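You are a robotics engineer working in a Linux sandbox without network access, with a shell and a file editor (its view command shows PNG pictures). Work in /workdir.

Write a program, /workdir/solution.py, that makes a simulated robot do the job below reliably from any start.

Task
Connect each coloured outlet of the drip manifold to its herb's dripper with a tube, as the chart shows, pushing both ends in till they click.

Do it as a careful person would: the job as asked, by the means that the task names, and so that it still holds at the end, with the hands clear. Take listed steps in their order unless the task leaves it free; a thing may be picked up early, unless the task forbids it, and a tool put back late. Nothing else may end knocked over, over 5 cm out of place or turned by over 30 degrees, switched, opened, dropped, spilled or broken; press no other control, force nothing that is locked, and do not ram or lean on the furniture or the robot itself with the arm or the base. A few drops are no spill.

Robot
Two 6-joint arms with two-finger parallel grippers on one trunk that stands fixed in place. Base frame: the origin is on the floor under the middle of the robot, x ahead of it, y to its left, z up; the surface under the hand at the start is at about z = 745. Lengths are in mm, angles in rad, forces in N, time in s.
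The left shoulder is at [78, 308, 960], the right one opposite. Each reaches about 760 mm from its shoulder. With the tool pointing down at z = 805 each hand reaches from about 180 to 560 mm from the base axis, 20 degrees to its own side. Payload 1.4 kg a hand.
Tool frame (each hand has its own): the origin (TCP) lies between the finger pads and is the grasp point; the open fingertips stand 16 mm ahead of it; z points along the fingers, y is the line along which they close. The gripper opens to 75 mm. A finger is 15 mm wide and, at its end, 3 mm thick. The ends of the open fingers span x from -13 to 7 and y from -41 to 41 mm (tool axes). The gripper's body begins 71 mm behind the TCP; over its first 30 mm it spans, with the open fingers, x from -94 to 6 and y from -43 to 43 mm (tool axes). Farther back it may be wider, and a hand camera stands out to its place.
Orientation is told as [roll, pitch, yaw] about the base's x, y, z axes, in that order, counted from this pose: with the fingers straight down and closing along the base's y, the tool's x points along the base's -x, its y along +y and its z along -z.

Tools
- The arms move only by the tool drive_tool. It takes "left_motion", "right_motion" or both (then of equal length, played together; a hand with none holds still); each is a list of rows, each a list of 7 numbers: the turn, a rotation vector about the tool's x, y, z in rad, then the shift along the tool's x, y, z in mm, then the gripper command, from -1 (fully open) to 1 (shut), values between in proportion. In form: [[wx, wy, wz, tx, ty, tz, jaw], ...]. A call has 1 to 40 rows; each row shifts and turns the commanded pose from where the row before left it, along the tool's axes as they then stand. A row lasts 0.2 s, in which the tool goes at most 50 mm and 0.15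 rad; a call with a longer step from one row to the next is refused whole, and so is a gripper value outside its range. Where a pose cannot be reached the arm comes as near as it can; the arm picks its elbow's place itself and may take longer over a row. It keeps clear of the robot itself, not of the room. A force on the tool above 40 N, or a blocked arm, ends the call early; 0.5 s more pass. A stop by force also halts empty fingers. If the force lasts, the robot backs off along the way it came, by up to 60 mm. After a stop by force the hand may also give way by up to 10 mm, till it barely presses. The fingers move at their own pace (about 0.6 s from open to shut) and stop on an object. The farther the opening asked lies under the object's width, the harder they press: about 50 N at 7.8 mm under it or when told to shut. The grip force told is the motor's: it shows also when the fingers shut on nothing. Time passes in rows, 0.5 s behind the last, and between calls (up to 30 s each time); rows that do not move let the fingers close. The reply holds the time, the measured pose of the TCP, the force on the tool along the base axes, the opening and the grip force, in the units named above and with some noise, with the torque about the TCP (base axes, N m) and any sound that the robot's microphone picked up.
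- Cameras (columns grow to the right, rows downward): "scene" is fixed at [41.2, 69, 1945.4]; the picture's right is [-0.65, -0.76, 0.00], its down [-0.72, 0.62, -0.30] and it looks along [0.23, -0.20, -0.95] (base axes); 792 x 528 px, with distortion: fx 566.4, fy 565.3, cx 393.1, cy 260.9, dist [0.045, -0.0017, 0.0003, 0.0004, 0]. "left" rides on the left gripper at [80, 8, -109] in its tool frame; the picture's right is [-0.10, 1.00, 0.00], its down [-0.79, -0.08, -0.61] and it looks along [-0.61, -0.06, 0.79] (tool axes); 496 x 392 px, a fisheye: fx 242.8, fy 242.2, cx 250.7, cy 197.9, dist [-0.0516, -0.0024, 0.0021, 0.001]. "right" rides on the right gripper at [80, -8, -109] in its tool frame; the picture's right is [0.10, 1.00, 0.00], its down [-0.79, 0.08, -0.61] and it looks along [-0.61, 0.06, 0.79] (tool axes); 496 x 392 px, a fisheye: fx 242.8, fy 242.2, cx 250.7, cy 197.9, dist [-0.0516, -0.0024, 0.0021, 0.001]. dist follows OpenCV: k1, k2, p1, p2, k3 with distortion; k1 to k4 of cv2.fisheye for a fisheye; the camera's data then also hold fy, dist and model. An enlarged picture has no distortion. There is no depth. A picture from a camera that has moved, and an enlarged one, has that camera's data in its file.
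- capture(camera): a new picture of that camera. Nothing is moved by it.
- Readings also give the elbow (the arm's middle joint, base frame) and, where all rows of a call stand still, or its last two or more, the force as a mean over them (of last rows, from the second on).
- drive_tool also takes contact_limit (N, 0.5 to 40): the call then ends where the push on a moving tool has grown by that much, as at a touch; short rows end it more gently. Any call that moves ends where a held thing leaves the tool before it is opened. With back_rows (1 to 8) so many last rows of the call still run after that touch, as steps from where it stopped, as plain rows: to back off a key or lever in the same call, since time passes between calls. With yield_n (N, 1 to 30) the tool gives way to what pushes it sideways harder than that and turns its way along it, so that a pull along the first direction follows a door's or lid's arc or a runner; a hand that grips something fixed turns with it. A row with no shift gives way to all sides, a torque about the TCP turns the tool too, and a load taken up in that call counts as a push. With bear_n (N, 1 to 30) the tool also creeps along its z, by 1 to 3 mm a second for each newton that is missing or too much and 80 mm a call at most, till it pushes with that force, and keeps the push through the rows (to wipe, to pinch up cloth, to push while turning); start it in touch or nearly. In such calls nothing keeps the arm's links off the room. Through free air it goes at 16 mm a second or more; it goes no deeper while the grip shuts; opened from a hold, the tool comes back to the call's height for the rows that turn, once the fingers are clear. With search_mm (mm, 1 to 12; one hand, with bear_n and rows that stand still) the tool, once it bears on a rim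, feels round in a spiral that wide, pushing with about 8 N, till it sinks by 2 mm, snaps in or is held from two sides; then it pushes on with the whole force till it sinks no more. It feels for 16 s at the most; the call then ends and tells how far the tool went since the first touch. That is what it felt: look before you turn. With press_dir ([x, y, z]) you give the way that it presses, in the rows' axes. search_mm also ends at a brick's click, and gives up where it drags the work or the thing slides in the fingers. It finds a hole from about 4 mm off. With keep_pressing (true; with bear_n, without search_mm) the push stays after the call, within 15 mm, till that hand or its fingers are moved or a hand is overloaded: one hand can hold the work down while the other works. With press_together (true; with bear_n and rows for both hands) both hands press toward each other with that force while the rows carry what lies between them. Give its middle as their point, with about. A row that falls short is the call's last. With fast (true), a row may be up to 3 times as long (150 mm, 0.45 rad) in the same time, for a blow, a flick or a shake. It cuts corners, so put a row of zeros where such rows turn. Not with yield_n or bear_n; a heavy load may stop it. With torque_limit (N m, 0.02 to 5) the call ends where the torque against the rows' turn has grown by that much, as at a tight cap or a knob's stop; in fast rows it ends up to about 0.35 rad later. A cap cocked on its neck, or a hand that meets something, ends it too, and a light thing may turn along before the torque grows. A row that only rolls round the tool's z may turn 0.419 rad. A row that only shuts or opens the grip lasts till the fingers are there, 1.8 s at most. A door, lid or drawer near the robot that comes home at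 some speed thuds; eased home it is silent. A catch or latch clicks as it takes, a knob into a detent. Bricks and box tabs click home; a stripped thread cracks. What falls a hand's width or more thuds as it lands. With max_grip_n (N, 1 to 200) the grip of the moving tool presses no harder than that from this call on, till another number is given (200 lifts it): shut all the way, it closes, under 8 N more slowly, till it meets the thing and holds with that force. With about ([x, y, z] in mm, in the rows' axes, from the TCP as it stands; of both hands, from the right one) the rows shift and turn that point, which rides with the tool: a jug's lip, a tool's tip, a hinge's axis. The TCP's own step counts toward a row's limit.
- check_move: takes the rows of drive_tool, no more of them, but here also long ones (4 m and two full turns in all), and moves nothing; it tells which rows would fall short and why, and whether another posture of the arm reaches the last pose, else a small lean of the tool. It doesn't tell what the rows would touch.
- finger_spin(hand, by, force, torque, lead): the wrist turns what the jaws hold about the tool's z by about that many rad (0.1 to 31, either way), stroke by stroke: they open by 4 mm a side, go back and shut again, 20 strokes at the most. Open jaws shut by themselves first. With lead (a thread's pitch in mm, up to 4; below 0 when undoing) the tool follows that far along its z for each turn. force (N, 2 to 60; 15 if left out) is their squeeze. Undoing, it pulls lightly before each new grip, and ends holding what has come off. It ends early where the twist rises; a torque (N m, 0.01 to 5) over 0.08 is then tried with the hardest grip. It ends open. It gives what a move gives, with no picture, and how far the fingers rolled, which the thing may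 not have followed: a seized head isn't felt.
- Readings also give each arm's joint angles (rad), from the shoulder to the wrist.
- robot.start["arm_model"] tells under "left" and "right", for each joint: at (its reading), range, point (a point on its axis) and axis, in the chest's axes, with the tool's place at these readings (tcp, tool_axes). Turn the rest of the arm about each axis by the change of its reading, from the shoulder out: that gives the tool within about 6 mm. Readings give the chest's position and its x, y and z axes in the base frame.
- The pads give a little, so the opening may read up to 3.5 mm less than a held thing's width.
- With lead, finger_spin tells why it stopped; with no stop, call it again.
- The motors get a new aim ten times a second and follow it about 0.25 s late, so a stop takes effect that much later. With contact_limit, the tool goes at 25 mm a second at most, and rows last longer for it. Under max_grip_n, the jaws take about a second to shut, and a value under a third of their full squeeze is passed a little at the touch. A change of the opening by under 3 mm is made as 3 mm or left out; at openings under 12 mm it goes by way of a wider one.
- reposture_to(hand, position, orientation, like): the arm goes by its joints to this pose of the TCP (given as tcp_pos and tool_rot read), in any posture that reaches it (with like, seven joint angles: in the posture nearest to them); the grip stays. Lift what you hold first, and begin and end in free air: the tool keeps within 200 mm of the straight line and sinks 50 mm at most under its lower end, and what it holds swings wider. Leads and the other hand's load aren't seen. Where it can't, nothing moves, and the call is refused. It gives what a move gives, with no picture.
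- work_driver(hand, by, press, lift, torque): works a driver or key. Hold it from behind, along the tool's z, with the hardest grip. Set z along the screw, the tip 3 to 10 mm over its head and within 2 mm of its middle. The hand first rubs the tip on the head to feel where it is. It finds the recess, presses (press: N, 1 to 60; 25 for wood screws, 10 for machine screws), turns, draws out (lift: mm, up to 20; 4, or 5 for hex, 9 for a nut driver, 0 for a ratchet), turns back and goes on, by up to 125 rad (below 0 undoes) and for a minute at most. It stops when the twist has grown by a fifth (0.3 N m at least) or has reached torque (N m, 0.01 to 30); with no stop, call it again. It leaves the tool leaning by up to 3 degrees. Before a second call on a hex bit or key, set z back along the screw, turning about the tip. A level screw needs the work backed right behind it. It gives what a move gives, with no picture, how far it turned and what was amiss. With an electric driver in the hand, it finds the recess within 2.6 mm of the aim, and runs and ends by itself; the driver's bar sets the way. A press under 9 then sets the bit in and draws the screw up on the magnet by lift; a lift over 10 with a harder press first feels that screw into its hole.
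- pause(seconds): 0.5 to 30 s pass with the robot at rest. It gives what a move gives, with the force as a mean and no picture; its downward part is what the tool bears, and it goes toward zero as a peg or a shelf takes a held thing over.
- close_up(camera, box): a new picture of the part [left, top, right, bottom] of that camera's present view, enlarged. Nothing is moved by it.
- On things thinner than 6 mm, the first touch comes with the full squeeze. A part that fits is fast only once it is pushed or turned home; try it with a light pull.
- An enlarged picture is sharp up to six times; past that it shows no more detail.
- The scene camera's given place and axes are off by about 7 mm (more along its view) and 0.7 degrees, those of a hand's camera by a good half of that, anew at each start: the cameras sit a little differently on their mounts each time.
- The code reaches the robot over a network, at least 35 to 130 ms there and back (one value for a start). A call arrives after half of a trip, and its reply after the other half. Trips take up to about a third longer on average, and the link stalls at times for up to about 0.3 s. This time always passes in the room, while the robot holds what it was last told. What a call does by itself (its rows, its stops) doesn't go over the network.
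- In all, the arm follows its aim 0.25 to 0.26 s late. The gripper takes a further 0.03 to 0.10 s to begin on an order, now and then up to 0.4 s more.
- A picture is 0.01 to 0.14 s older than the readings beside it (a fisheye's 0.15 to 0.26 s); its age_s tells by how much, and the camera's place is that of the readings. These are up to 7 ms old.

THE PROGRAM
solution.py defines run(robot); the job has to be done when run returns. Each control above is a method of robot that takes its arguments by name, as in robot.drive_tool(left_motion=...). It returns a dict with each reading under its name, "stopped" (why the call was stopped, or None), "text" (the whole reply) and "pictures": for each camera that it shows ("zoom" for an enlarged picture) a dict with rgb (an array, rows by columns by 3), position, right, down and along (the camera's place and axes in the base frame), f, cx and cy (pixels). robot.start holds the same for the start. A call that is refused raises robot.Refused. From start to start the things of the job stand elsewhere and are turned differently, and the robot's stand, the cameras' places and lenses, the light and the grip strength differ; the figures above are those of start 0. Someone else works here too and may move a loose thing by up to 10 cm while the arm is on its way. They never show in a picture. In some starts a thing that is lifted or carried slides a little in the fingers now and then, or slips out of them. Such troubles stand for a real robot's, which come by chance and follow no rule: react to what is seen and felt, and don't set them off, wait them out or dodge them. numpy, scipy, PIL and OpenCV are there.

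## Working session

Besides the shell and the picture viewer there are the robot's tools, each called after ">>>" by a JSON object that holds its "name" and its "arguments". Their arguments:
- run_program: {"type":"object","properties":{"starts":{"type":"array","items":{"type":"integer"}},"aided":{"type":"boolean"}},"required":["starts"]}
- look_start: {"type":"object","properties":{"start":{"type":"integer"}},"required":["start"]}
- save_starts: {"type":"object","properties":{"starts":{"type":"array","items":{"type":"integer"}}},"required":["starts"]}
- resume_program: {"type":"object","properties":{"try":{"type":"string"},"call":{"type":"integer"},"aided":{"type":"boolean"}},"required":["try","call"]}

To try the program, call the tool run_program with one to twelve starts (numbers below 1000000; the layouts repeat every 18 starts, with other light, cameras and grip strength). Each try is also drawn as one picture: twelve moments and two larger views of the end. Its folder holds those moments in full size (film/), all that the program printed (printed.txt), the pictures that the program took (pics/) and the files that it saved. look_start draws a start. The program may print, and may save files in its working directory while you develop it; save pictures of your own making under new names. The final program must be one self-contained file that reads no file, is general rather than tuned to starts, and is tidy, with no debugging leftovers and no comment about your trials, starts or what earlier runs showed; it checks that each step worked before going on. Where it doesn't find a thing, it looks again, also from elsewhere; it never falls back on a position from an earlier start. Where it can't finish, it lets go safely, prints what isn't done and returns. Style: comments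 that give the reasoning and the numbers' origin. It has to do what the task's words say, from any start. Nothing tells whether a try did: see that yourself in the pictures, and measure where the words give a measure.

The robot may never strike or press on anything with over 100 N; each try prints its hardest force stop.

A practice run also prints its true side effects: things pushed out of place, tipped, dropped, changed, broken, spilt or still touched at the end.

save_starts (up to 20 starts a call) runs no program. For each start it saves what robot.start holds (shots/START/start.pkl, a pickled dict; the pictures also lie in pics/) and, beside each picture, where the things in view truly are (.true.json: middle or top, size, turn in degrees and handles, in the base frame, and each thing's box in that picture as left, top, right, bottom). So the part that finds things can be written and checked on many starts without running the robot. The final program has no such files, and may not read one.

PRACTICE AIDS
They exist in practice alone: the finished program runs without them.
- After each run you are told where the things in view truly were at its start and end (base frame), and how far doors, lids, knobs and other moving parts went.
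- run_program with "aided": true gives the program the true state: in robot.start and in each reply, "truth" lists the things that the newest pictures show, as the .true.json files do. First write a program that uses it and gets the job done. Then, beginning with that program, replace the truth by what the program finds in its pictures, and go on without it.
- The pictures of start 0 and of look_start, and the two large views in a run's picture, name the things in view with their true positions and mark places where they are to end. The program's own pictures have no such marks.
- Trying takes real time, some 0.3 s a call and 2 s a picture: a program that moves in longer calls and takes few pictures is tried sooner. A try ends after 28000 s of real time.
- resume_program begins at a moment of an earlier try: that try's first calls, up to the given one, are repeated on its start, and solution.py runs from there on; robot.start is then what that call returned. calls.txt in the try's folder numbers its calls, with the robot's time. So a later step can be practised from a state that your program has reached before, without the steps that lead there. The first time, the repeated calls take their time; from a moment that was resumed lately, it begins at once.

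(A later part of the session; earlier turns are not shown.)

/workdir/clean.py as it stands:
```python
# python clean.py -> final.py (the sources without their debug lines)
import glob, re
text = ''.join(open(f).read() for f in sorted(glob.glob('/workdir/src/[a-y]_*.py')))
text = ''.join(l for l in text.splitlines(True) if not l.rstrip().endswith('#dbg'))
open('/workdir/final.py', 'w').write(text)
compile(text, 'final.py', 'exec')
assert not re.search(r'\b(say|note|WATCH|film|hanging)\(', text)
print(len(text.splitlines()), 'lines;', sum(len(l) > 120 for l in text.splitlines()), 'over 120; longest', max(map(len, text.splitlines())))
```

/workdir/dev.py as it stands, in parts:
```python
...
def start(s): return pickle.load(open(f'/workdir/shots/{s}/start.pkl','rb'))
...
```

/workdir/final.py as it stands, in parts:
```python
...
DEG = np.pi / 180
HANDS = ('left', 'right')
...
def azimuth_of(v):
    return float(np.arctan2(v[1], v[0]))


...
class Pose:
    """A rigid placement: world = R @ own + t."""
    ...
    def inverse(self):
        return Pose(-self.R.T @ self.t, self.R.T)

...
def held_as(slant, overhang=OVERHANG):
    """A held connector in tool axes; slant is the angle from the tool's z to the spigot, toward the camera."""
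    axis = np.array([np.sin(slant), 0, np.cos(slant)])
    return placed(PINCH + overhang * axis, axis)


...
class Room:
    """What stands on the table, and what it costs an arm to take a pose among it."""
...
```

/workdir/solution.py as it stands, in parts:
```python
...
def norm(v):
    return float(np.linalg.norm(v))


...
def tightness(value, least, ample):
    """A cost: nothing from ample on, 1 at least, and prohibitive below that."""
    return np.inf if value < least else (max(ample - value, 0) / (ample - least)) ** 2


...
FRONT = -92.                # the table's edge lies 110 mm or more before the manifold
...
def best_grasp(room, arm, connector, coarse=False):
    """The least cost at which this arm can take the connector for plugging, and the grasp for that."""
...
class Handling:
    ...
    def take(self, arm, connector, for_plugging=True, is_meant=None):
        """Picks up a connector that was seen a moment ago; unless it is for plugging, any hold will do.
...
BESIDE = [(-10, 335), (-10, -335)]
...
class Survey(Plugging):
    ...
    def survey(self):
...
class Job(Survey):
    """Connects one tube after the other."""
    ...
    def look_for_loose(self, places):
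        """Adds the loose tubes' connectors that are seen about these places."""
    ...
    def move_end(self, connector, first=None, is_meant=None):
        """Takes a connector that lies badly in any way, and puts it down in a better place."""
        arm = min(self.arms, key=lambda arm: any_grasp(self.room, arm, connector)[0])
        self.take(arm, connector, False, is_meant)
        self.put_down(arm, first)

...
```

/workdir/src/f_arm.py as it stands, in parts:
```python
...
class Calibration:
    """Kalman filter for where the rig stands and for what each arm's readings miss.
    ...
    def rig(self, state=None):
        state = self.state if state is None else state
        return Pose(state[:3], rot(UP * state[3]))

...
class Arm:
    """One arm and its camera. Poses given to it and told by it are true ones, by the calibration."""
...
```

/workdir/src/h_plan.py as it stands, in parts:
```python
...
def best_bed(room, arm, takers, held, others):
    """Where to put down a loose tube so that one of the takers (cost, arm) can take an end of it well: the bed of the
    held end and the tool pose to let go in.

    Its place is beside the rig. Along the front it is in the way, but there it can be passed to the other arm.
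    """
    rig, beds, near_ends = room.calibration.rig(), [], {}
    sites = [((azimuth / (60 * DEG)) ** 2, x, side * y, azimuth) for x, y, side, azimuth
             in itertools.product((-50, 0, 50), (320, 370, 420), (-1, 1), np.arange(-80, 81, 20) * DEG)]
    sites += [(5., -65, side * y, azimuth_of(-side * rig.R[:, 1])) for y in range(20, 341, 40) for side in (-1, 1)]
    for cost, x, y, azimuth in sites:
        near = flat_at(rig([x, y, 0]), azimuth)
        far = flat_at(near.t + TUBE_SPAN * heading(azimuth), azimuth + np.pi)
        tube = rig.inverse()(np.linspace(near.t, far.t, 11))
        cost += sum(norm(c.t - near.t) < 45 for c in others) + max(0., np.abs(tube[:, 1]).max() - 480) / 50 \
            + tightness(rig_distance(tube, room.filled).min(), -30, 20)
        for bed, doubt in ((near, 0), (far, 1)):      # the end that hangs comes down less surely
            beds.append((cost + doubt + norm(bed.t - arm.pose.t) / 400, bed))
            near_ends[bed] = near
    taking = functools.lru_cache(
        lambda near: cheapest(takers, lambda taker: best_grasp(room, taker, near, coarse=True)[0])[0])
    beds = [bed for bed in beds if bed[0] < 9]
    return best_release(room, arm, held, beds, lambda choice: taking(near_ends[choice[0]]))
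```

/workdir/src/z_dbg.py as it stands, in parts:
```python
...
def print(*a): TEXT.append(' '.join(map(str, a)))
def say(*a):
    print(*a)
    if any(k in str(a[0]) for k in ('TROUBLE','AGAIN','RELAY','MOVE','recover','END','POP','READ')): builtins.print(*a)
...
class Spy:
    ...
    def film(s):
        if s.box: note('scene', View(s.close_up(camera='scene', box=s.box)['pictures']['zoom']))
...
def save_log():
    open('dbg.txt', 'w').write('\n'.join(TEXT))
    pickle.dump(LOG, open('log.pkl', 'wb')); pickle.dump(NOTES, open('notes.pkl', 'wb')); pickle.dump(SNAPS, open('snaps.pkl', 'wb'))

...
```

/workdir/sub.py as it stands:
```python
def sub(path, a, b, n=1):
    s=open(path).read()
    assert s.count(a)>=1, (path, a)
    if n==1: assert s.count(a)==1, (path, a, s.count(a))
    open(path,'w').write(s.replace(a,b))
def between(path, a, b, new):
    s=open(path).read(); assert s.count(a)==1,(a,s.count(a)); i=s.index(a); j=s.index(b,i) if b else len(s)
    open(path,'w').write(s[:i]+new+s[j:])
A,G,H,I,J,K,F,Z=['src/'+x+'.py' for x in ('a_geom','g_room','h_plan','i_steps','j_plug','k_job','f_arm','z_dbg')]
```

```bash
cd /workdir; python ends.py runs/052_start114 runs/052_start115 runs/052_start117; cp v/a.png v/e1.png; python ends.py runs/052_start118 runs/052_start120 runs/052_start121; cp v/a.png v/e2.png; cat ends.py; cat src/z_dbg.py
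```

```text
# python ends.py RUNDIR... : the last two enlarged pictures of each try (the program's own final inspection)
import sys,glob,os,cv2,numpy as np
rows=[]
for d in sys.argv[1:]:
    z=sorted(glob.glob(d+'/pics/*_zoom.png'),key=lambda f:int(os.path.basename(f).split('_')[0]))[-2:]
    row=[]
    for f in z:
        im=cv2.resize(cv2.imread(f),(760,760),interpolation=cv2.INTER_CUBIC)
        cv2.putText(im,d.split('_')[-1]+' '+os.path.basename(f),(6,24),0,0.8,(0,255,255),2); row.append(im)
    rows.append(np.hstack(row))
cv2.imwrite('v/a.png',np.vstack(rows))

import pickle, traceback, time as _time
np.set_printoptions(precision=1, suppress=True, linewidth=200)
LOG = []; NOTES = []; TEXT = []; SNAPS = {}
import builtins
def print(*a): TEXT.append(' '.join(map(str, a)))
def say(*a):
    print(*a)
    if any(k in str(a[0]) for k in ('TROUBLE','AGAIN','RELAY','MOVE','recover','END','POP','READ')): builtins.print(*a)
class Enough(Exception): pass
class Spy:
    def __init__(s, robot, pics=False):
        s._r = robot; s.start = robot.start; s.Refused = robot.Refused; s._pics = pics; s.truth = []; s.n = 0; s.t = 0; s.box = None; s.grip = None; s.troubles = 0; s.job = None
        LOG.append(('start', {}, dict(robot.start)))
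    def __getattr__(s, name):
        def f(**k):
            if s.job is not None: SNAPS[s.n] = pickle.dumps(snap(s.job))
            r = getattr(s._r, name)(**k); s.n += 1; s.t = r.get('time', s.t)
            if 'truth' in r: s.truth = r['truth']
            if 'left_gripper_force' in r: s.grip = (r['left_gripper_force'], r['right_gripper_force'])
            LOG.append((name, k, {a: b for a, b in r.items() if s._pics or a != 'pictures'}))
            odd = [f'{a}={b}' for a, b in r.items() if (a == 'stopped' and b) or not (a.startswith(('left_', 'right_', 'chest')) or a in ('stopped', 'text', 'pictures', 'time', 'truth') or 'allow a turn' in a)]
            odd = [o for o in odd if not o.startswith(('taken', 'stopped in row', 'stops so far')) and 'times; it has' not in o]
            if odd and name != 'check_move': print('     #', s.n, str(odd)[:260])
            return r
        return f
    def film(s):
        if s.box: note('scene', View(s.close_up(camera='scene', box=s.box)['pictures']['zoom']))
    def hanging(s, arm):
        if not s.truth: return
        s.capture(camera='scene'); R=tool_axes(azimuth_of(-arm.pose.R[:,0]))
        print('  hanging', [((np.array(t['centre'])-arm.pose.t)@R*[-1,1,-1]).round().tolist()+[t['centre'][2]] for t in s.truth if 'conn' in t['name'] and 60<norm((np.array(t['centre'])-arm.pose.t)[:2])<260 and abs(t['centre'][2]-752)>1.5 and t['centre'][2] not in (807,855)])
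    def trouble(s):
        s.troubles += 1
        if s.troubles > MAX_TROUBLES: raise Enough()
    def near(s, p):
        c = [t for t in s.truth if 'conn' in t['name']]
        if not c: return None
        t = min(c, key=lambda t: norm(np.array(t['centre']) - p)); return t['centre'], t.get('yaw'), t.get('tilt')
def note(tag, view, **k):
    d = dict(view.__dict__); d.pop('soft'); d['rgb'] = cv2.imencode('.png', view.rgb)[1]
    NOTES.append((tag, len(LOG) - 1, d, {a: ((b.t, b.R) if isinstance(b, Pose) else [(c.t, c.R) for c in b] if a == 'conns' else b) for a, b in k.items()}))
def save_log():
    open('dbg.txt', 'w').write('\n'.join(TEXT))
    pickle.dump(LOG, open('log.pkl', 'wb')); pickle.dump(NOTES, open('notes.pkl', 'wb')); pickle.dump(SNAPS, open('snaps.pkl', 'wb'))

def plain(x):
    if isinstance(x, Pose): return ('#Pose', x.t, x.R)
    if isinstance(x, Stand): return ('#Stand', *x)
    if isinstance(x, Arm): return ('#Arm', x.hand)
    if isinstance(x, list): return [plain(a) for a in x]
    if isinstance(x, dict): return {k: plain(a) for k, a in x.items()}
    return x
def unplain(x, J):
    if isinstance(x, tuple) and x and isinstance(x[0], str) and x[0][0] == '#':
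        return Pose(*x[1:]) if x[0] == '#Pose' else Stand(*x[1:]) if x[0] == '#Stand' else J.arms[HANDS.index(x[1])]
    if isinstance(x, list): return [unplain(a, J) for a in x]
    if isinstance(x, dict): return {k: unplain(a, J) for k, a in x.items()}
    return x
def snap(J):
    own = lambda o, *but: plain({k: v for k, v in o.__dict__.items() if k not in but})
    if J.room is None: return None
    return dict(job=own(J, 'robot', 'arms', 'room', 'reading', 'faults'), arms=[own(a, 'robot', 'kin', 'lens', 'calibration') for a in J.arms],
                room=own(J.room, 'calibration'), cal=own(J.room.calibration), box=J.robot.box, n=J.robot.n)
def restore(robot, start, S):
    for p in start['pictures'].values(): p['rgb'] = np.zeros(p['rgb'], np.uint8)
    robot.start = start; J = Job(robot); J.room = Room(Calibration(Pose(0 * UP)))
    J.__dict__.update(unplain(S['job'], J)); J.room.__dict__.update(unplain(S['room'], J)); J.room.calibration.__dict__.update(S['cal'])
    for a, d in zip(J.arms, S['arms']): a.__dict__.update(unplain(d, J)); a.calibration = J.room.calibration
    robot.box = S['box']; robot.n = S['n']; robot.job = J; LOG[:] = [('start', {}, {})] * (S['n'] + 1)
    return J

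def watch(J, arm, top):
    was = J.held; n = len(TEXT); t = J.see_both(arm, J.stand.socket, top, [was, was.nudged(np.r_[0, 0, 0, 0, -12 * DEG, 0], PINCH)]); del TEXT[n:]
    h = J.held; d = slant_of(h) - slant_of(was); Q = np.array([[np.cos(d), np.sin(d)], [-np.sin(d), np.cos(d)]])
    c = np.linalg.solve(np.eye(2) - Q, h.t[::2] - Q @ was.t[::2]) if abs(d) > 0.02 else np.zeros(2)
    print(f'       -> slant {slant_of(h) / DEG:.1f} lat {h.z[1] / DEG:.1f} over {overhang_of(h):.1f} offset {offset_of(h):.1f} centre', c, 'tip', tool_axes(J.stand.yaw).T @ ((arm.pose @ h)(TIP) - t) * [-1, 1, -1], f'lean {lean_of(arm.pose.R) / DEG:.1f}', J.robot.near(arm.pose.t))
Job.watch = watch
```

```bash
cd /workdir; cat exp.py; cat exp_full.py; cat > t80.py <<'EOF'
exec(open('/workdir/dev.py').read())
from multiprocessing import Pool
class R: pass
RIG=[(284,-194),(284,-154),(338,-2),(328,-200),(328,-196),(268,-190),(379,48),(280,-248),(328,2),(282,-128),(326,0),(230,-104),(330,4),(329,98),(230,-172),(334,-10),(282,-142),(274,-154)]
M=[1,0,4,2,3,6,5]
def one(a):
    s,w=a
    r=R(); r.start=start(s); arms=[Arm(r,h) for h in HANDS]; cal=Calibration(Pose([*RIG[s],745])); room=Room(cal); room.tubes={(o,7+d):{o,7+d} for o,d in enumerate(M)}; t=time.time()
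    room.tubes[(1,7)]=set()
    for x in arms: x.calibration=cal
    out=f'{s} {RIG[s]} mover {HANDS[w]}'
    for pros in ([3,30] if w else [30,3]), [3,3]:
        t=time.time()
        bed,pose=best_bed(room,arms[w],list(zip(pros,arms)),held_as(72*DEG),[])
        out+=f' | {cal.rig().inverse()(bed.t).round()} az {azimuth_of(-bed.z)/DEG:.0f} t={time.time()-t:.1f}' if bed else ' | none'
    return out
with Pool(2) as P:
    for o in P.map(one,[(s,w) for s in (8,11,6,7,13,0) for w in (1,0)],1): print(o)
EOF
time python t80.py
```

```text
MAX_TROUBLES=10
_run=run
def run(robot):
    robot=Spy(robot)
    try: _run(robot); robot.film()
    except Enough: pass
    finally: say('END', robot.job.room and len(robot.job.room.filled), 'cpu', round(_time.process_time())); save_log()
MAX_TROUBLES=8
M=[1,0,4,2,3,6,5]
def run(robot):
    robot=Spy(robot); J=None
    try:
        J=robot.job=Job(robot); J.survey(); J.room.pairs=[(o,7+d) for o,d in enumerate(M)]
        J.connect_all()
        if J.working: J.park(J.working)
        robot.film()
    except Enough: pass
    finally: say('END', J.room and len(J.room.filled), 'cpu', round(_time.process_time())); save_log()
8 (328, 2) mover right | [-65. -20.   7.] az 90 t=2.3 | [ -50. -370.    7.] az -0 t=1.1
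8 (328, 2) mover left | [-65. 300.   7.] az -90 t=2.4 | [  0. 370.   7.] az -0 t=1.1
11 (230, -104) mover right | [ 50. 320.   7.] az 20 t=1.8 | [  50. -370.    7.] az -0 t=1.0
11 (230, -104) mover left | [ 50. 370.   7.] az -0 t=1.9 | [ 50. 370.   7.] az -0 t=1.0
6 (379, 48) mover right | [-65. -20.   7.] az 90 t=2.3 | [ -50. -370.    7.] az -0 t=1.1
6 (379, 48) mover left | [-65. 300.   7.] az -90 t=2.3 | [-50. 370.   7.] az -0 t=1.1
7 (280, -248) mover right | [-50. 320.   7.] az 20 t=1.6 | [ -50. -370.    7.] az -0 t=1.5
7 (280, -248) mover left | [-50. 370.   7.] az -0 t=1.1 | [  0. 420.   7.] az -0 t=1.2
13 (329, 98) mover right | [ -50. -370.    7.] az -0 t=2.2 | [ -50. -370.    7.] az -0 t=1.2
13 (329, 98) mover left | [   0. -320.    7.] az -20 t=1.8 | [-50. 370.   7.] az -0 t=1.2
0 (284, -194) mover right | [  0. 320.   7.] az 20 t=1.7 | [ -50. -370.    7.] az -0 t=1.4
0 (284, -194) mover left | [-50. 370.   7.] az -20 t=1.2 | [  0. 420.   7.] az -0 t=1.2
real	0m19.230s
user	0m37.292s
sys	0m0.122s
```

View /workdir/v/e1.png

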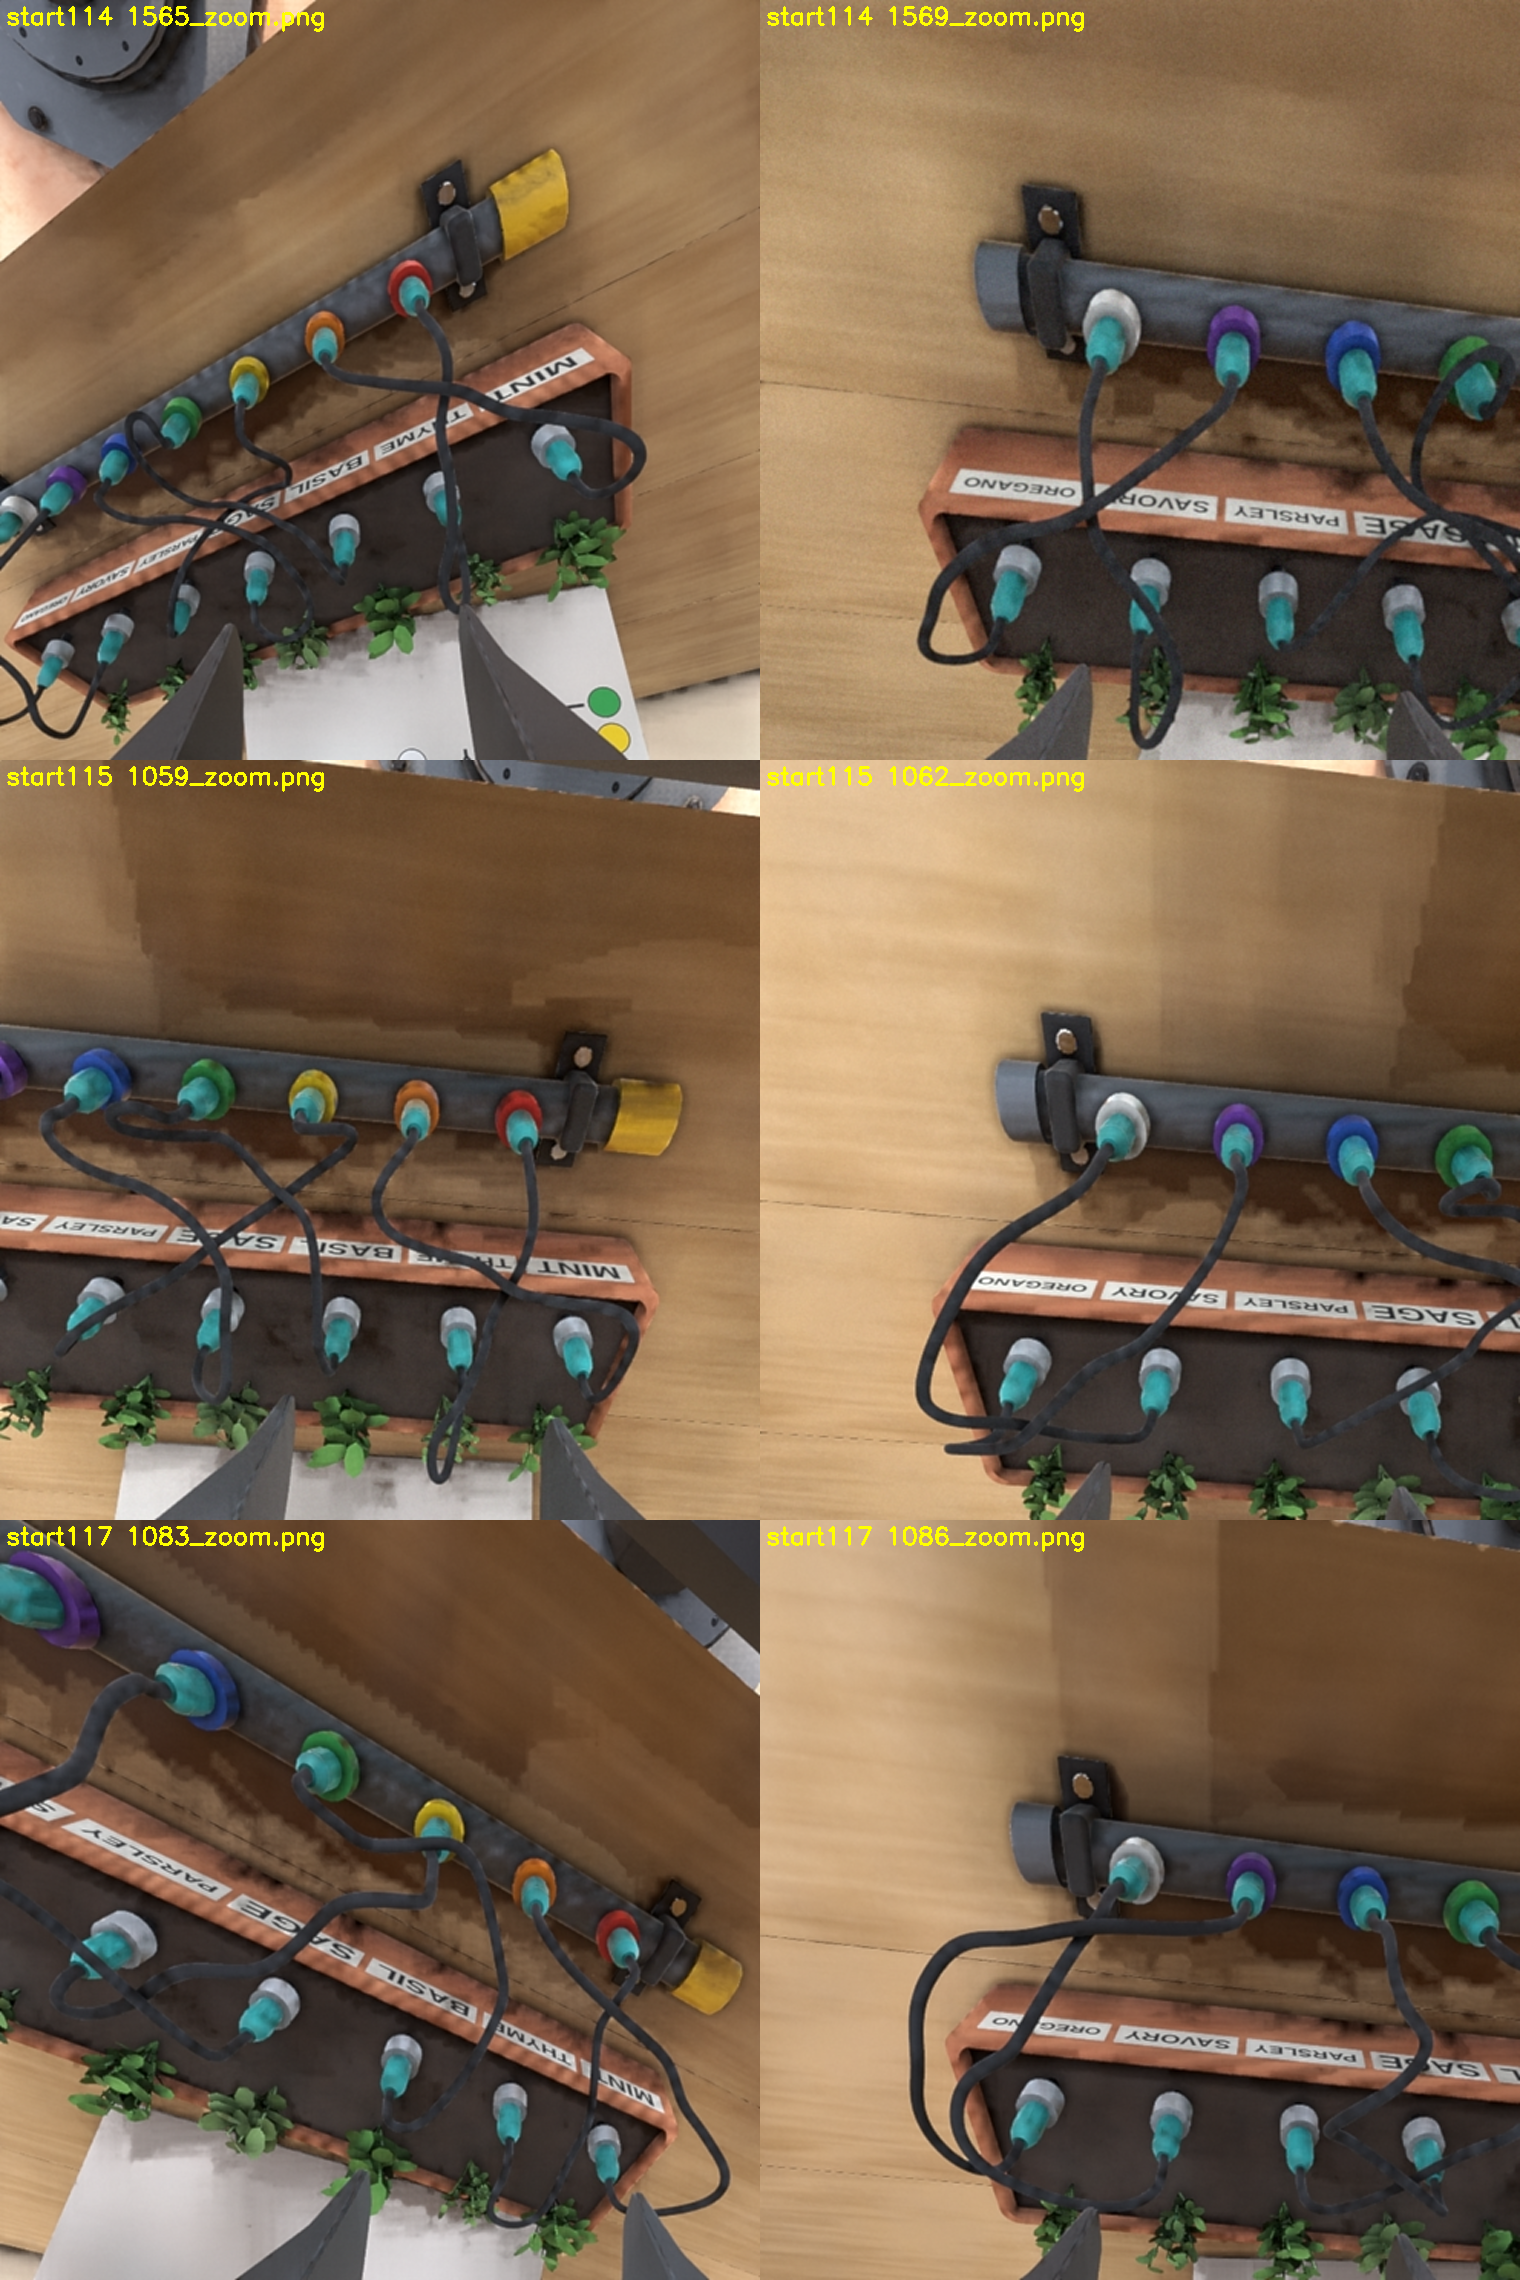

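View /workdir/v/e2.png

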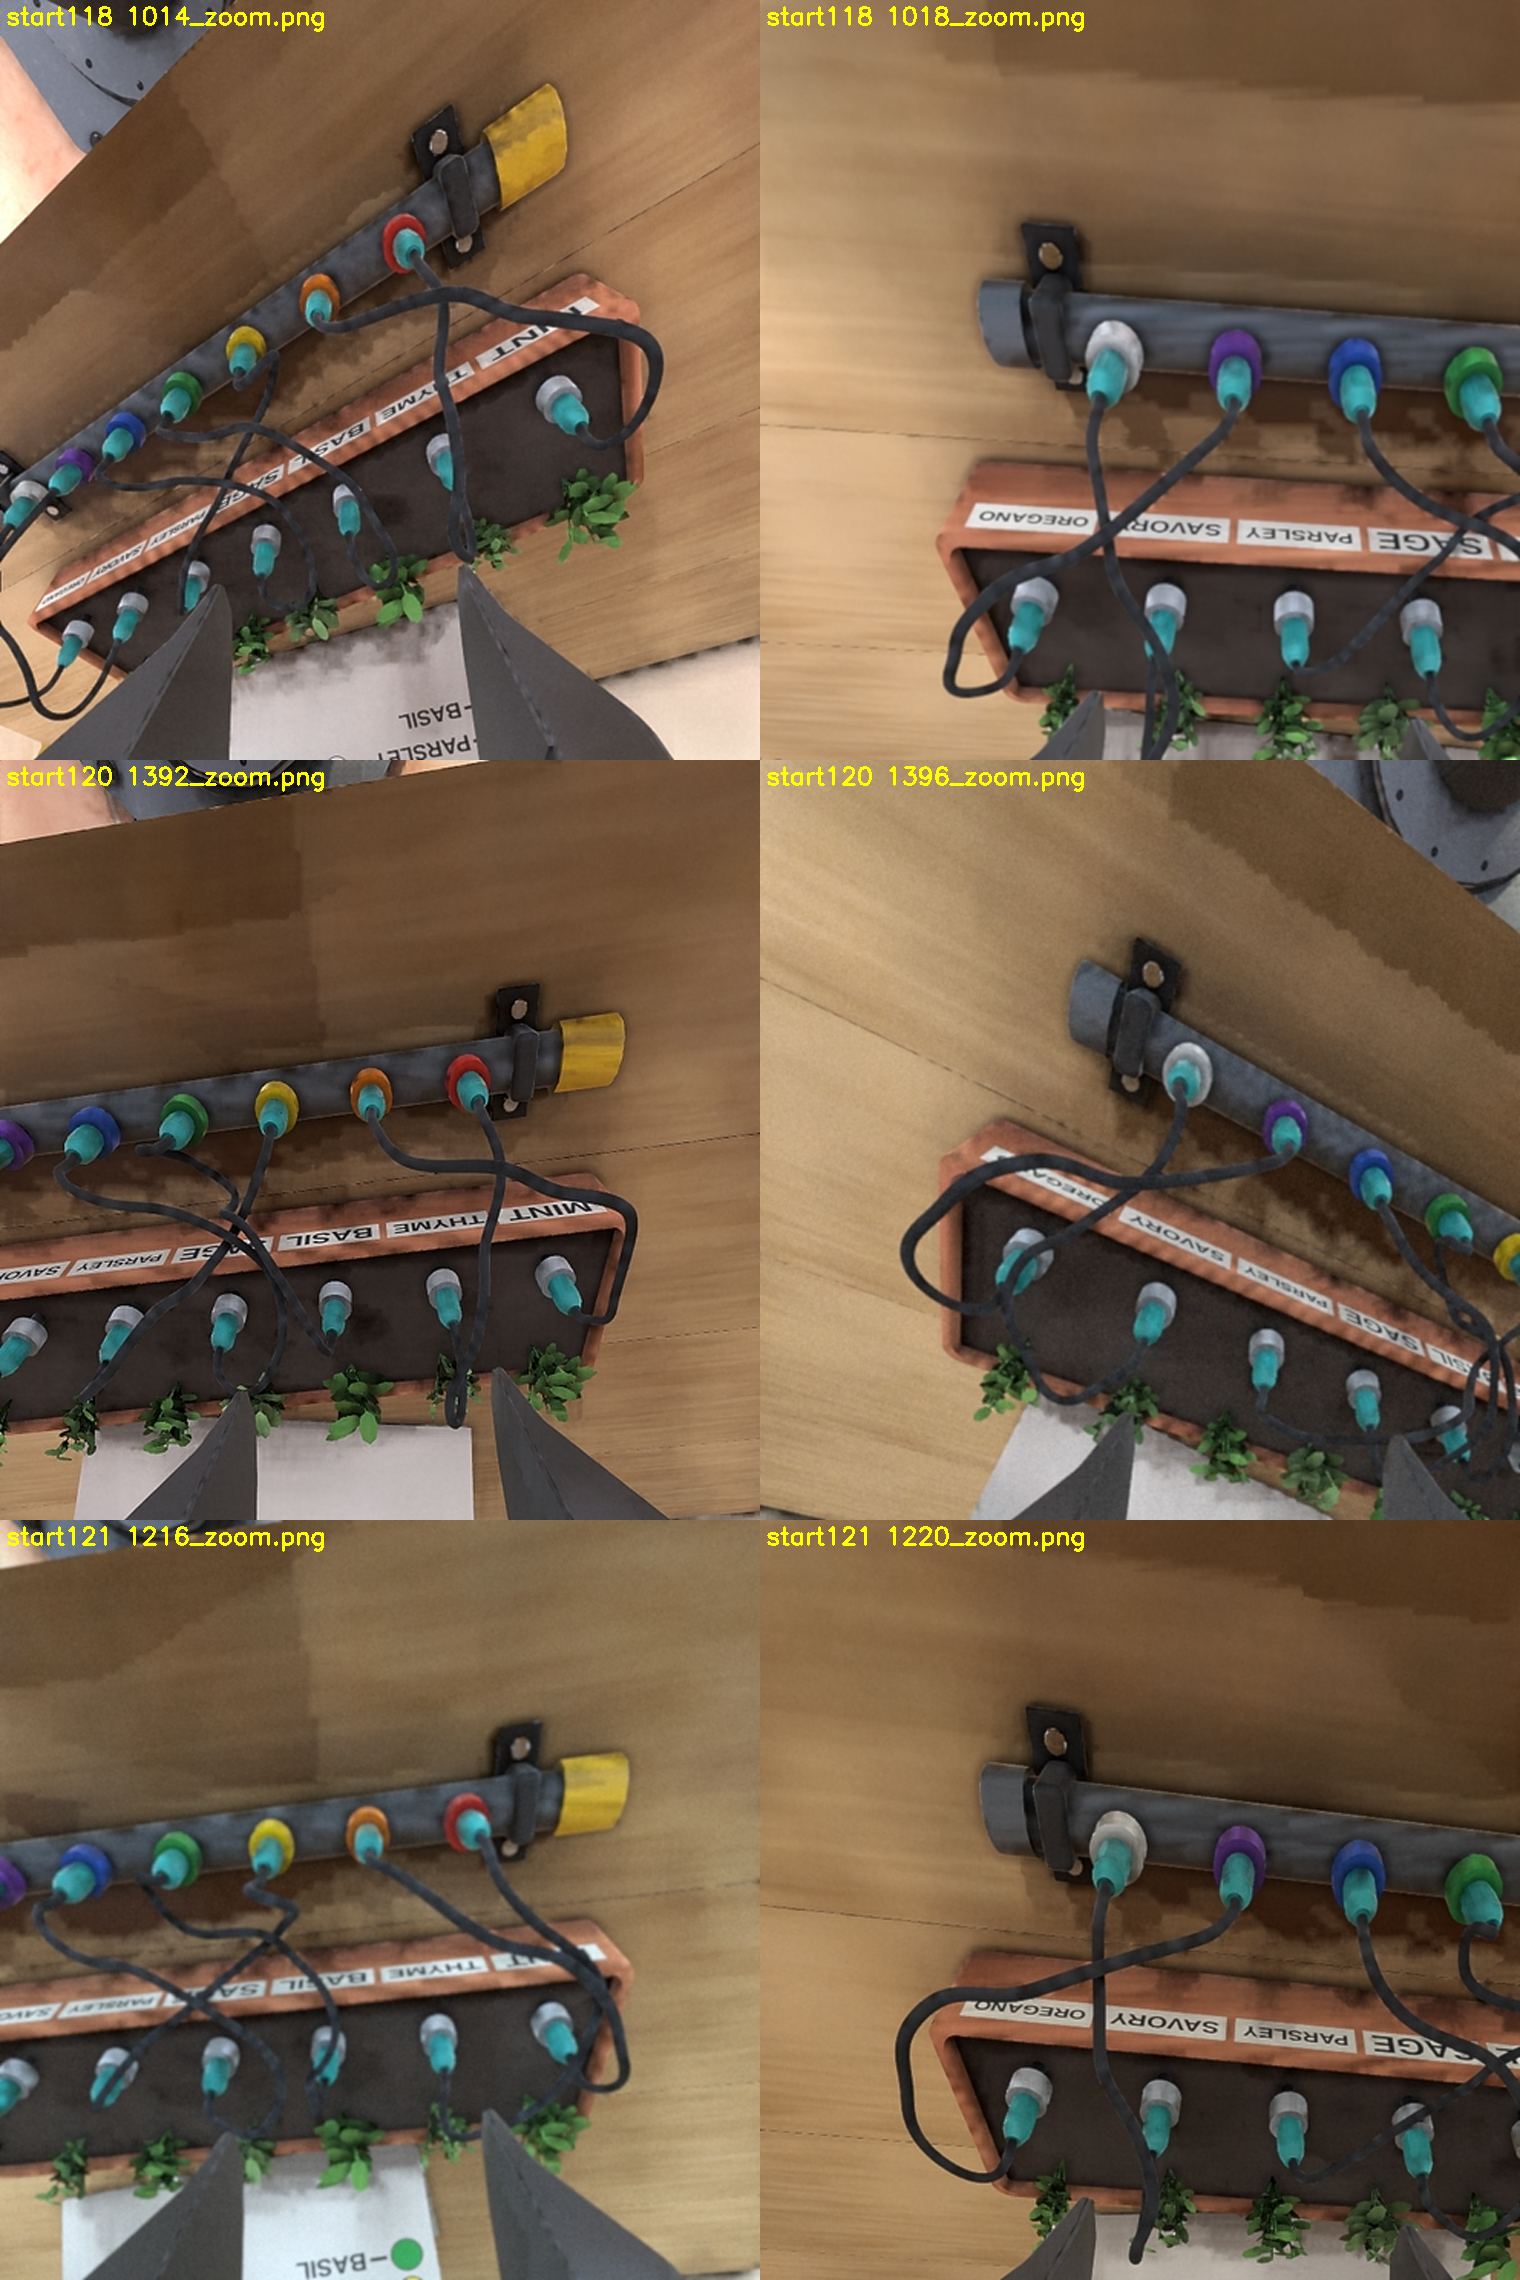

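```bash
cd /workdir; cat > ed4.py <<'EOF'
from sub import *
sub(H, '''    sites += [(5., -65, side * y, azimuth_of(-side * rig.R[:, 1])) for y in range(20, 341, 40) for side in (-1, 1)]
''', '''    sites += [(5 + tightness(x - FRONT, 10, 30), x, side * y, azimuth_of(-side * rig.R[:, 1]))
              for x, y, side in itertools.product((-65, -80), range(20, 341, 40), (-1, 1))]
''')
EOF
python ed4.py; python t80.py | head -12
cat > exp_ho.py <<'EOF'
MAX_TROUBLES=8
M=[1,0,4,2,3,6,5]
def run(robot):
    robot=Spy(robot); J=None
    try:
        J=robot.job=Job(robot); J.survey(); J.room.tubes={(o,7+d):set() for o,d in enumerate(M)}
        J.pair=(1,7); J.prospects[J.pair]=[3.,np.inf]
        J.look_for_loose(BESIDE)
        c=min((c for c in J.loose if J.rig.inverse()(c.t)[1]<0), key=lambda c: best_grasp(J.room,J.arms[1],c)[0]); J.loose.remove(c)
        J.move_end(c); robot.film()
        old=list(J.loose); J.loose=[]; J.look_for_loose(BESIDE)
        new=[c for c in J.loose if all(norm(c.t-o.t)>25 for o in old)]
        print('new',[(J.rig.inverse()(c.t),best_grasp(J.room,J.arms[0],c)[0]) for c in new])
        c=min(new,key=lambda c:best_grasp(J.room,J.arms[0],c)[0])
        J.take(J.arms[0],c); robot.film()
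    except Enough: pass
    except Exception: say('TROUBLE', traceback.format_exc())
    finally: say('END', J.room and len(J.room.filled), 'cpu', round(_time.process_time())); save_log()
EOF
cat src/[a-y]_*.py src/z_dbg.py exp_ho.py > solution.py; python -m py_compile solution.py
```

```text
8 (328, 2) mover right | [-65. -20.   7.] az 90 t=2.8 | [ -50. -370.    7.] az -0 t=1.2
8 (328, 2) mover left | [-65. 300.   7.] az -90 t=2.7 | [  0. 370.   7.] az -0 t=1.2
11 (230, -104) mover right | [ 50. 320.   7.] az 20 t=1.8 | [  50. -370.    7.] az -0 t=1.1
11 (230, -104) mover left | [ 50. 370.   7.] az -0 t=2.0 | [ 50. 370.   7.] az -0 t=1.0
6 (379, 48) mover right | [-65. -20.   7.] az 90 t=2.7 | [ -50. -370.    7.] az -0 t=1.2
6 (379, 48) mover left | [-65. 300.   7.] az -90 t=2.7 | [-50. 370.   7.] az -0 t=1.1
7 (280, -248) mover right | [-50. 320.   7.] az 20 t=1.6 | [ -50. -370.    7.] az -0 t=1.5
7 (280, -248) mover left | [-50. 370.   7.] az -0 t=1.1 | [  0. 420.   7.] az -0 t=1.2
13 (329, 98) mover right | [ -50. -370.    7.] az -0 t=2.4 | [ -50. -370.    7.] az -0 t=1.2
13 (329, 98) mover left | [   0. -320.    7.] az -20 t=1.8 | [-50. 370.   7.] az -0 t=1.2
0 (284, -194) mover right | [  0. 320.   7.] az 20 t=1.8 | [ -50. -370.    7.] az -0 t=1.4
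0 (284, -194) mover left | [-50. 370.   7.] az -20 t=1.2 | [  0. 420.   7.] az -0 t=1.2
```

>>> {"name": "run_program", "arguments": {"starts": [116], "aided": true}}

```text
start 116: the program ran to its end; ended at 159 s after 91 calls; force stops 0; side effects: drip tube a is still touched; picture: runs/053_start116/film.png
truly, at the start (base frame, mm): drip tube middle [471.0, 324.0, 749.0]; tube connector middle [311.0, 328.0, 752.0], turned -92.0 degrees; drip tube middle [550.0, -325.0, 750.0]; tube connector middle [390.0, -326.0, 752.0], turned -84.0 degrees; tube connector middle [709.0, -338.0, 752.0], turned -97.0 degrees; drip tube middle [440.0, 359.0, 749.0]; tube connector middle [280.0, 360.0, 752.0], turned -90.0 degrees; tube connector middle [600.0, 359.0, 752.0], turned -90.0 degrees; drip tube middle [425.0, -316.0, 749.0]; tube connector middle [271.0, -274.0, 752.0], turned -105.0 degrees; tube connector middle [580.0, -358.0, 752.0], turned -105.0 degrees; drip tube middle [404.0, 420.0, 749.0]; tube connector middle [259.0, 483.0, 752.0], turned -105.0 degrees; drip tube middle [576.0, -392.0, 749.0]; tube connector middle [417.0, -405.0, 752.0], turned -86.0 degrees; tube connector middle [736.0, -380.0, 752.0], turned -86.0 degrees
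truly, at the end (base frame, mm): drip tube middle [471.0, 324.0, 749.0]; tube connector middle [311.0, 328.0, 752.0], turned -92.0 degrees; tube connector middle [631.0, 319.0, 752.0], turned -92.0 degrees; drip tube middle [551.0, -351.0, 751.0]; tube connector middle [391.0, -336.0, 752.0], turned 83.0 degrees; tube connector middle [711.0, -351.0, 752.0], turned 95.0 degrees; drip tube middle [440.0, 359.0, 749.0]; tube connector middle [280.0, 360.0, 752.0], turned -90.0 degrees; tube connector middle [600.0, 360.0, 752.0], turned -90.0 degrees; drip tube middle [339.0, 308.0, 765.0]; tube connector middle [365.0, 162.0, 758.0], turned 8.0 degrees; tube connector middle [319.0, 465.0, 752.0], turned 10.0 degrees; drip tube middle [404.0, 426.0, 763.0]; tube connector middle [271.0, 511.0, 786.0], turned -116.0 degrees; tube connector middle [529.0, 328.0, 756.0], turned -131.0 degrees; drip tube middle [576.0, -392.0, 749.0]
MOVE right 44
END 0 cpu 14
```

```bash
cd /workdir; cat runs/053_start116/dbg.txt | cut -c1-260 | tail -60; cat sn2.py | head -30
```

```text
rig [ 108. -524.  745.]
rig [326.  10. 745.]
seen [(-83, 489, 6, -15), (60, 527, 6, -36), (208, 320, 6, 138), (-63, 362, 6, 1), (-32, 331, 6, -1), (49, -328, 6, 6), (-70, -272, 6, -15), (98, -405, 5, 177)]
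loose [(-83, 489, 6, -15), (60, 527, 6, -36), (-63, 362, 6, 1), (-32, 331, 6, -1), (49, -328, 6, 6), (-70, -272, 6, -15), (98, -405, 5, 177)]
MOVE right 44
  grasp slant 89 twist 0 roll 0 lean -0 open 34 back 13
  rest q 1.01 tilt 91 az 165 [ -57.8 -274.2    5.2] ([271.0, -274.0, 752.0], -105.0, 90)
  grasp slant 91 twist 0 roll 0 lean -0 open 34 back 13
  rest q 1.02 tilt 90 az 165 [ -57.5 -273.7    5.2] ([271.0, -274.0, 752.0], -105.0, 90)
  rest q 0.88 tilt 91 az 165 [ -57.8 -274.5    6.3] ([271.0, -274.0, 752.0], -105.0, 90)
  miss 2.6 [ 2.6 -0.4 -0.5] [ 1.2 -0.6  4.3]
  rest q 0.91 tilt 91 az 165 [ -58.1 -274.     6.5] ([271.0, -274.0, 752.0], -105.0, 90)
  miss 1.5 [ 1.5 -0.6 -0.4] [0.2 0.4 2.6]
  put down at [  2.8 104.4   6.2] 100 57
  lower out 300 height 340 far [ 25.5 325.1 269.3] launch 0.72 118
  hanging [[107.0, -59.0, -229.0, 786.0], [-113.0, -133.0, -258.0, 757.0]]
seen [(-70, 518, 6, -26), (61, 527, 6, -36), (-62, 361, 6, 0), (210, 320, 6, 139), (-31, 330, 6, -1), (-11, 464, 9, -118), (51, -335, 6, -10), (91, -405, 7, 167)]
loose [(-70, 518, 6, -26), (61, 527, 6, -36), (-62, 361, 6, 0), (-31, 330, 6, -1), (-11, 464, 9, -118), (51, -335, 6, -10), (91, -405, 7, 167)]
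new [(array([-69.8, 518.5,   6.2]), np.float64(0.02560000000000007)), (array([-11.5, 463.7,   9.3]), np.float64(1.6942261275540311))]
  grasp slant 76 twist 0 roll 0 lean -13 open 34 back 14
  rest q 1.12 tilt 92 az 154 [-61.5 512.4   5.5] ([271.0, 511.0, 752.0], -117.0, 90)
  grasp slant 76 twist 0 roll 0 lean -16 open 34 back 14
  rest q 1.12 tilt 92 az 154 [-61.3 511.6   5.9] ([271.0, 511.0, 752.0], -117.0, 90)
  rest q 1.06 tilt 92 az 154 [-61.1 511.6   6.3] ([271.0, 511.0, 752.0], -117.0, 90)
  miss 2.0 [ 2.2  0.4 -0.9] [-0.2 -0.4  2.6]
  held slant 76.2 lat -0.0 face [15.3 -0.2 13.1] over 17.0 q 0.73 tilt 91.9 w 13.0 ([271.0, 511.0, 752.0], -116.0, 90)
END 0 cpu 14
# python sn2.py COLS WIDTH run:start/sel,sel ...
exec(open('/workdir/dev.py').read())
ims=[]
for a in sys.argv[3:]:
    r,_,sel=a.partition('/'); sel=[s for s in sel.split(',') if s]
    def want(nt):
        for s in sel:
            if s.isdigit():
                if nt[1]==int(s): return True
            elif s[0].isdigit() and '-' in s:
                a,b=map(int,s.split('-'))
                if a<=nt[1]<=b: return True
            elif s==nt[0]: return True
        return not sel
    ims+=[show_note(n) for n in notes(r,want)]
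mont(ims,'/workdir/v/a.png',int(sys.argv[1]),int(sys.argv[2]))
```

View /workdir/runs/053_start116/film.png

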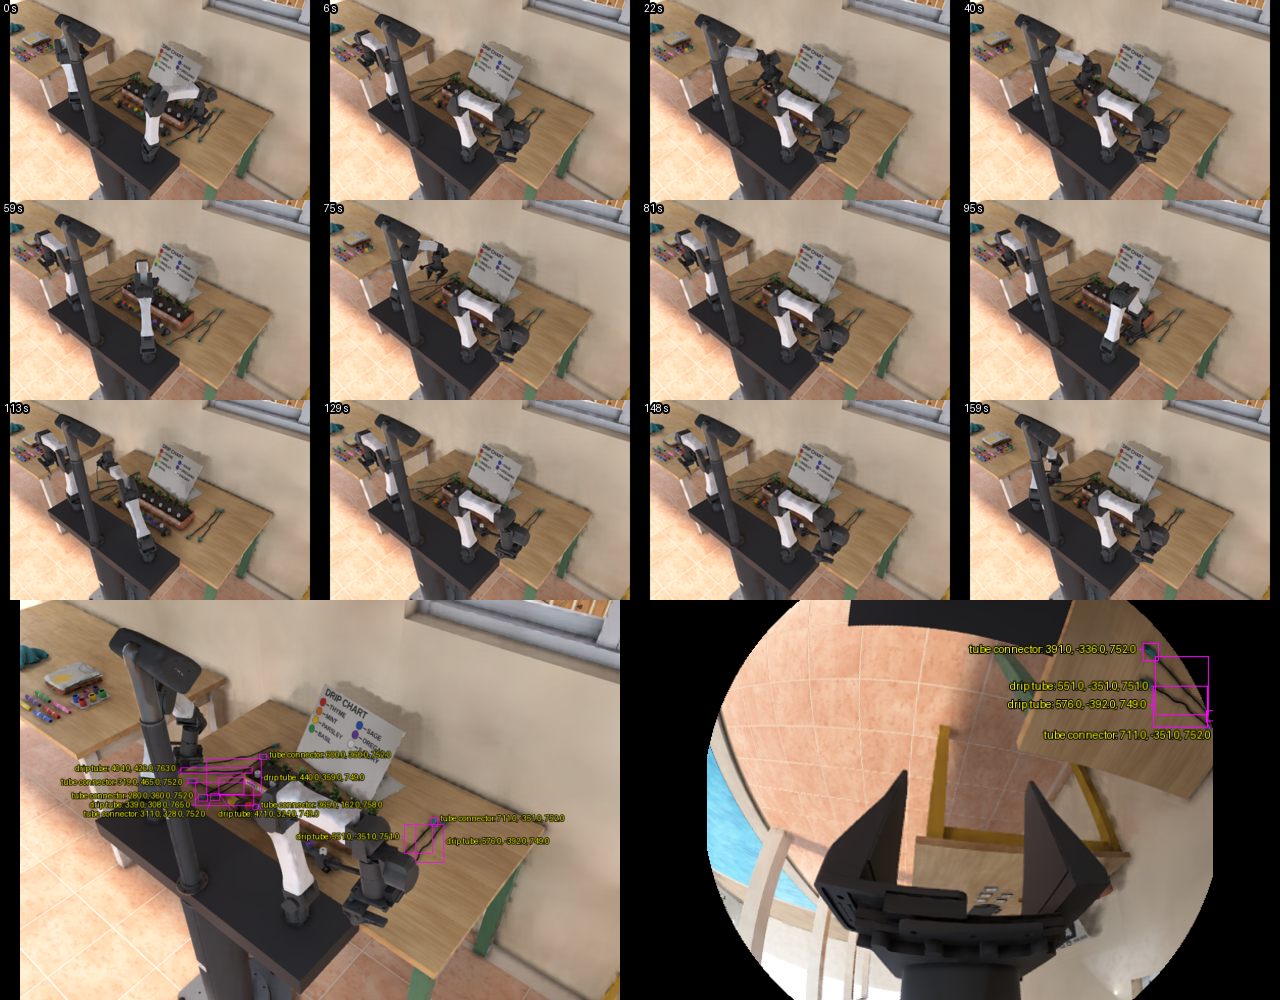

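```bash
cd /workdir; python clean.py && python lint.py; cp final.py solution.py; cp final.py old/final_v2.py; python -m py_compile solution.py; diff old/final_v1.py solution.py
```

```text
2704 lines; 0 over 120; longest 120
unused def run
1610a1611,1617
> def mismatch(a, b):
>     """Under 1 if two connectors lie like the ends of one loose tube: nearly its span apart, and tail toward tail."""
>     line = b.t - a.t
>     bend = max(angle_between(-a.z, line), angle_between(b.z, line))
>     return max(abs(norm(line) - (TUBE_SPAN - 15)) / 35, bend / (40 * DEG))
> 
> 
1724,1726c1731,1736
< def best_bed(room, arm, arms, held, others):
<     """Where to put down a loose tube so that one of its ends can be taken well: the bed of the held end and the
<     tool pose to let go in."""
---
> def best_bed(room, arm, takers, held, others):
>     """Where to put down a loose tube so that one of the takers (cost, arm) can take an end of it well: the bed of the
>     held end and the tool pose to let go in.
> 
>     Its place is beside the rig. Along the front it is in the way, but there it can be passed to the other arm.
>     """
1728,1729c1738,1743
<     for x, y, side, azimuth in itertools.product((-50, 0, 50), (320, 370, 420), (-1, 1), np.arange(-80, 81, 20) * DEG):
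<         near = flat_at(rig([x, side * y, 0]), azimuth)
---
>     sites = [((azimuth / (60 * DEG)) ** 2, x, side * y, azimuth) for x, y, side, azimuth
>              in itertools.product((-50, 0, 50), (320, 370, 420), (-1, 1), np.arange(-80, 81, 20) * DEG)]
>     sites += [(5 + tightness(x - FRONT, 10, 30), x, side * y, azimuth_of(-side * rig.R[:, 1]))
>               for x, y, side in itertools.product((-65, -80), range(20, 341, 40), (-1, 1))]
>     for cost, x, y, azimuth in sites:
>         near = flat_at(rig([x, y, 0]), azimuth)
1732,1733c1746,1747
<         cost = (azimuth / (60 * DEG)) ** 2 + sum(norm(c.t - near.t) < 45 for c in others) \
<             + tightness(rig_distance(tube, room.filled).min(), -30, 20) + max(0., np.abs(tube[:, 1]).max() - 480) / 50
---
>         cost += sum(norm(c.t - near.t) < 45 for c in others) + max(0., np.abs(tube[:, 1]).max() - 480) / 50 \
>             + tightness(rig_distance(tube, room.filled).min(), -30, 20)
1737,1738c1751,1753
<     taking = functools.lru_cache(lambda near: min(best_grasp(room, other, near, coarse=True)[0] for other in arms))
<     beds = [bed for bed in beds if bed[0] < 8]
---
>     taking = functools.lru_cache(
>         lambda near: cheapest(takers, lambda taker: best_grasp(room, taker, near, coarse=True)[0])[0])
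>     beds = [bed for bed in beds if bed[0] < 9]
2378c2393
<         """Adds the loose tubes' connectors that are seen about these places."""
---
>         """Adds the loose tubes that are seen about these places, each by the end that is easier to take."""
2388a2404,2409
>         effort = lambda c: (min(best_grasp(self.room, arm, c)[0] for arm in self.arms), norm(c.t))
>         unmatched = set(self.loose)
>         for ends in sorted(itertools.combinations(self.loose, 2), key=lambda ends: mismatch(*ends)):
>             if mismatch(*ends) < 1 and unmatched.issuperset(ends):
>                 unmatched -= set(ends)
>                 self.loose.remove(max(ends, key=effort))
2478c2499,2500
<             bed, pose = best_bed(self.room, arm, self.arms, self.held, self.loose)
---
>             takers = list(zip(np.minimum(self.prospects[self.pair], 30), self.arms))
>             bed, pose = best_bed(self.room, arm, takers, self.held, self.loose)
2503a2526
>         It is neither where a loose tube's connector was seen, nor where such a tube's other end has to be.
2511c2534,2535
<             or any(norm((middle_of(connector) - place)[:2]) < 18 for place in self.bystanders)
---
>             or any(norm((middle_of(connector) - place)[:2]) < 18 for place in self.bystanders) \
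>             or any(flat and mismatch(connector, other) < 1 for other in self.loose)
```

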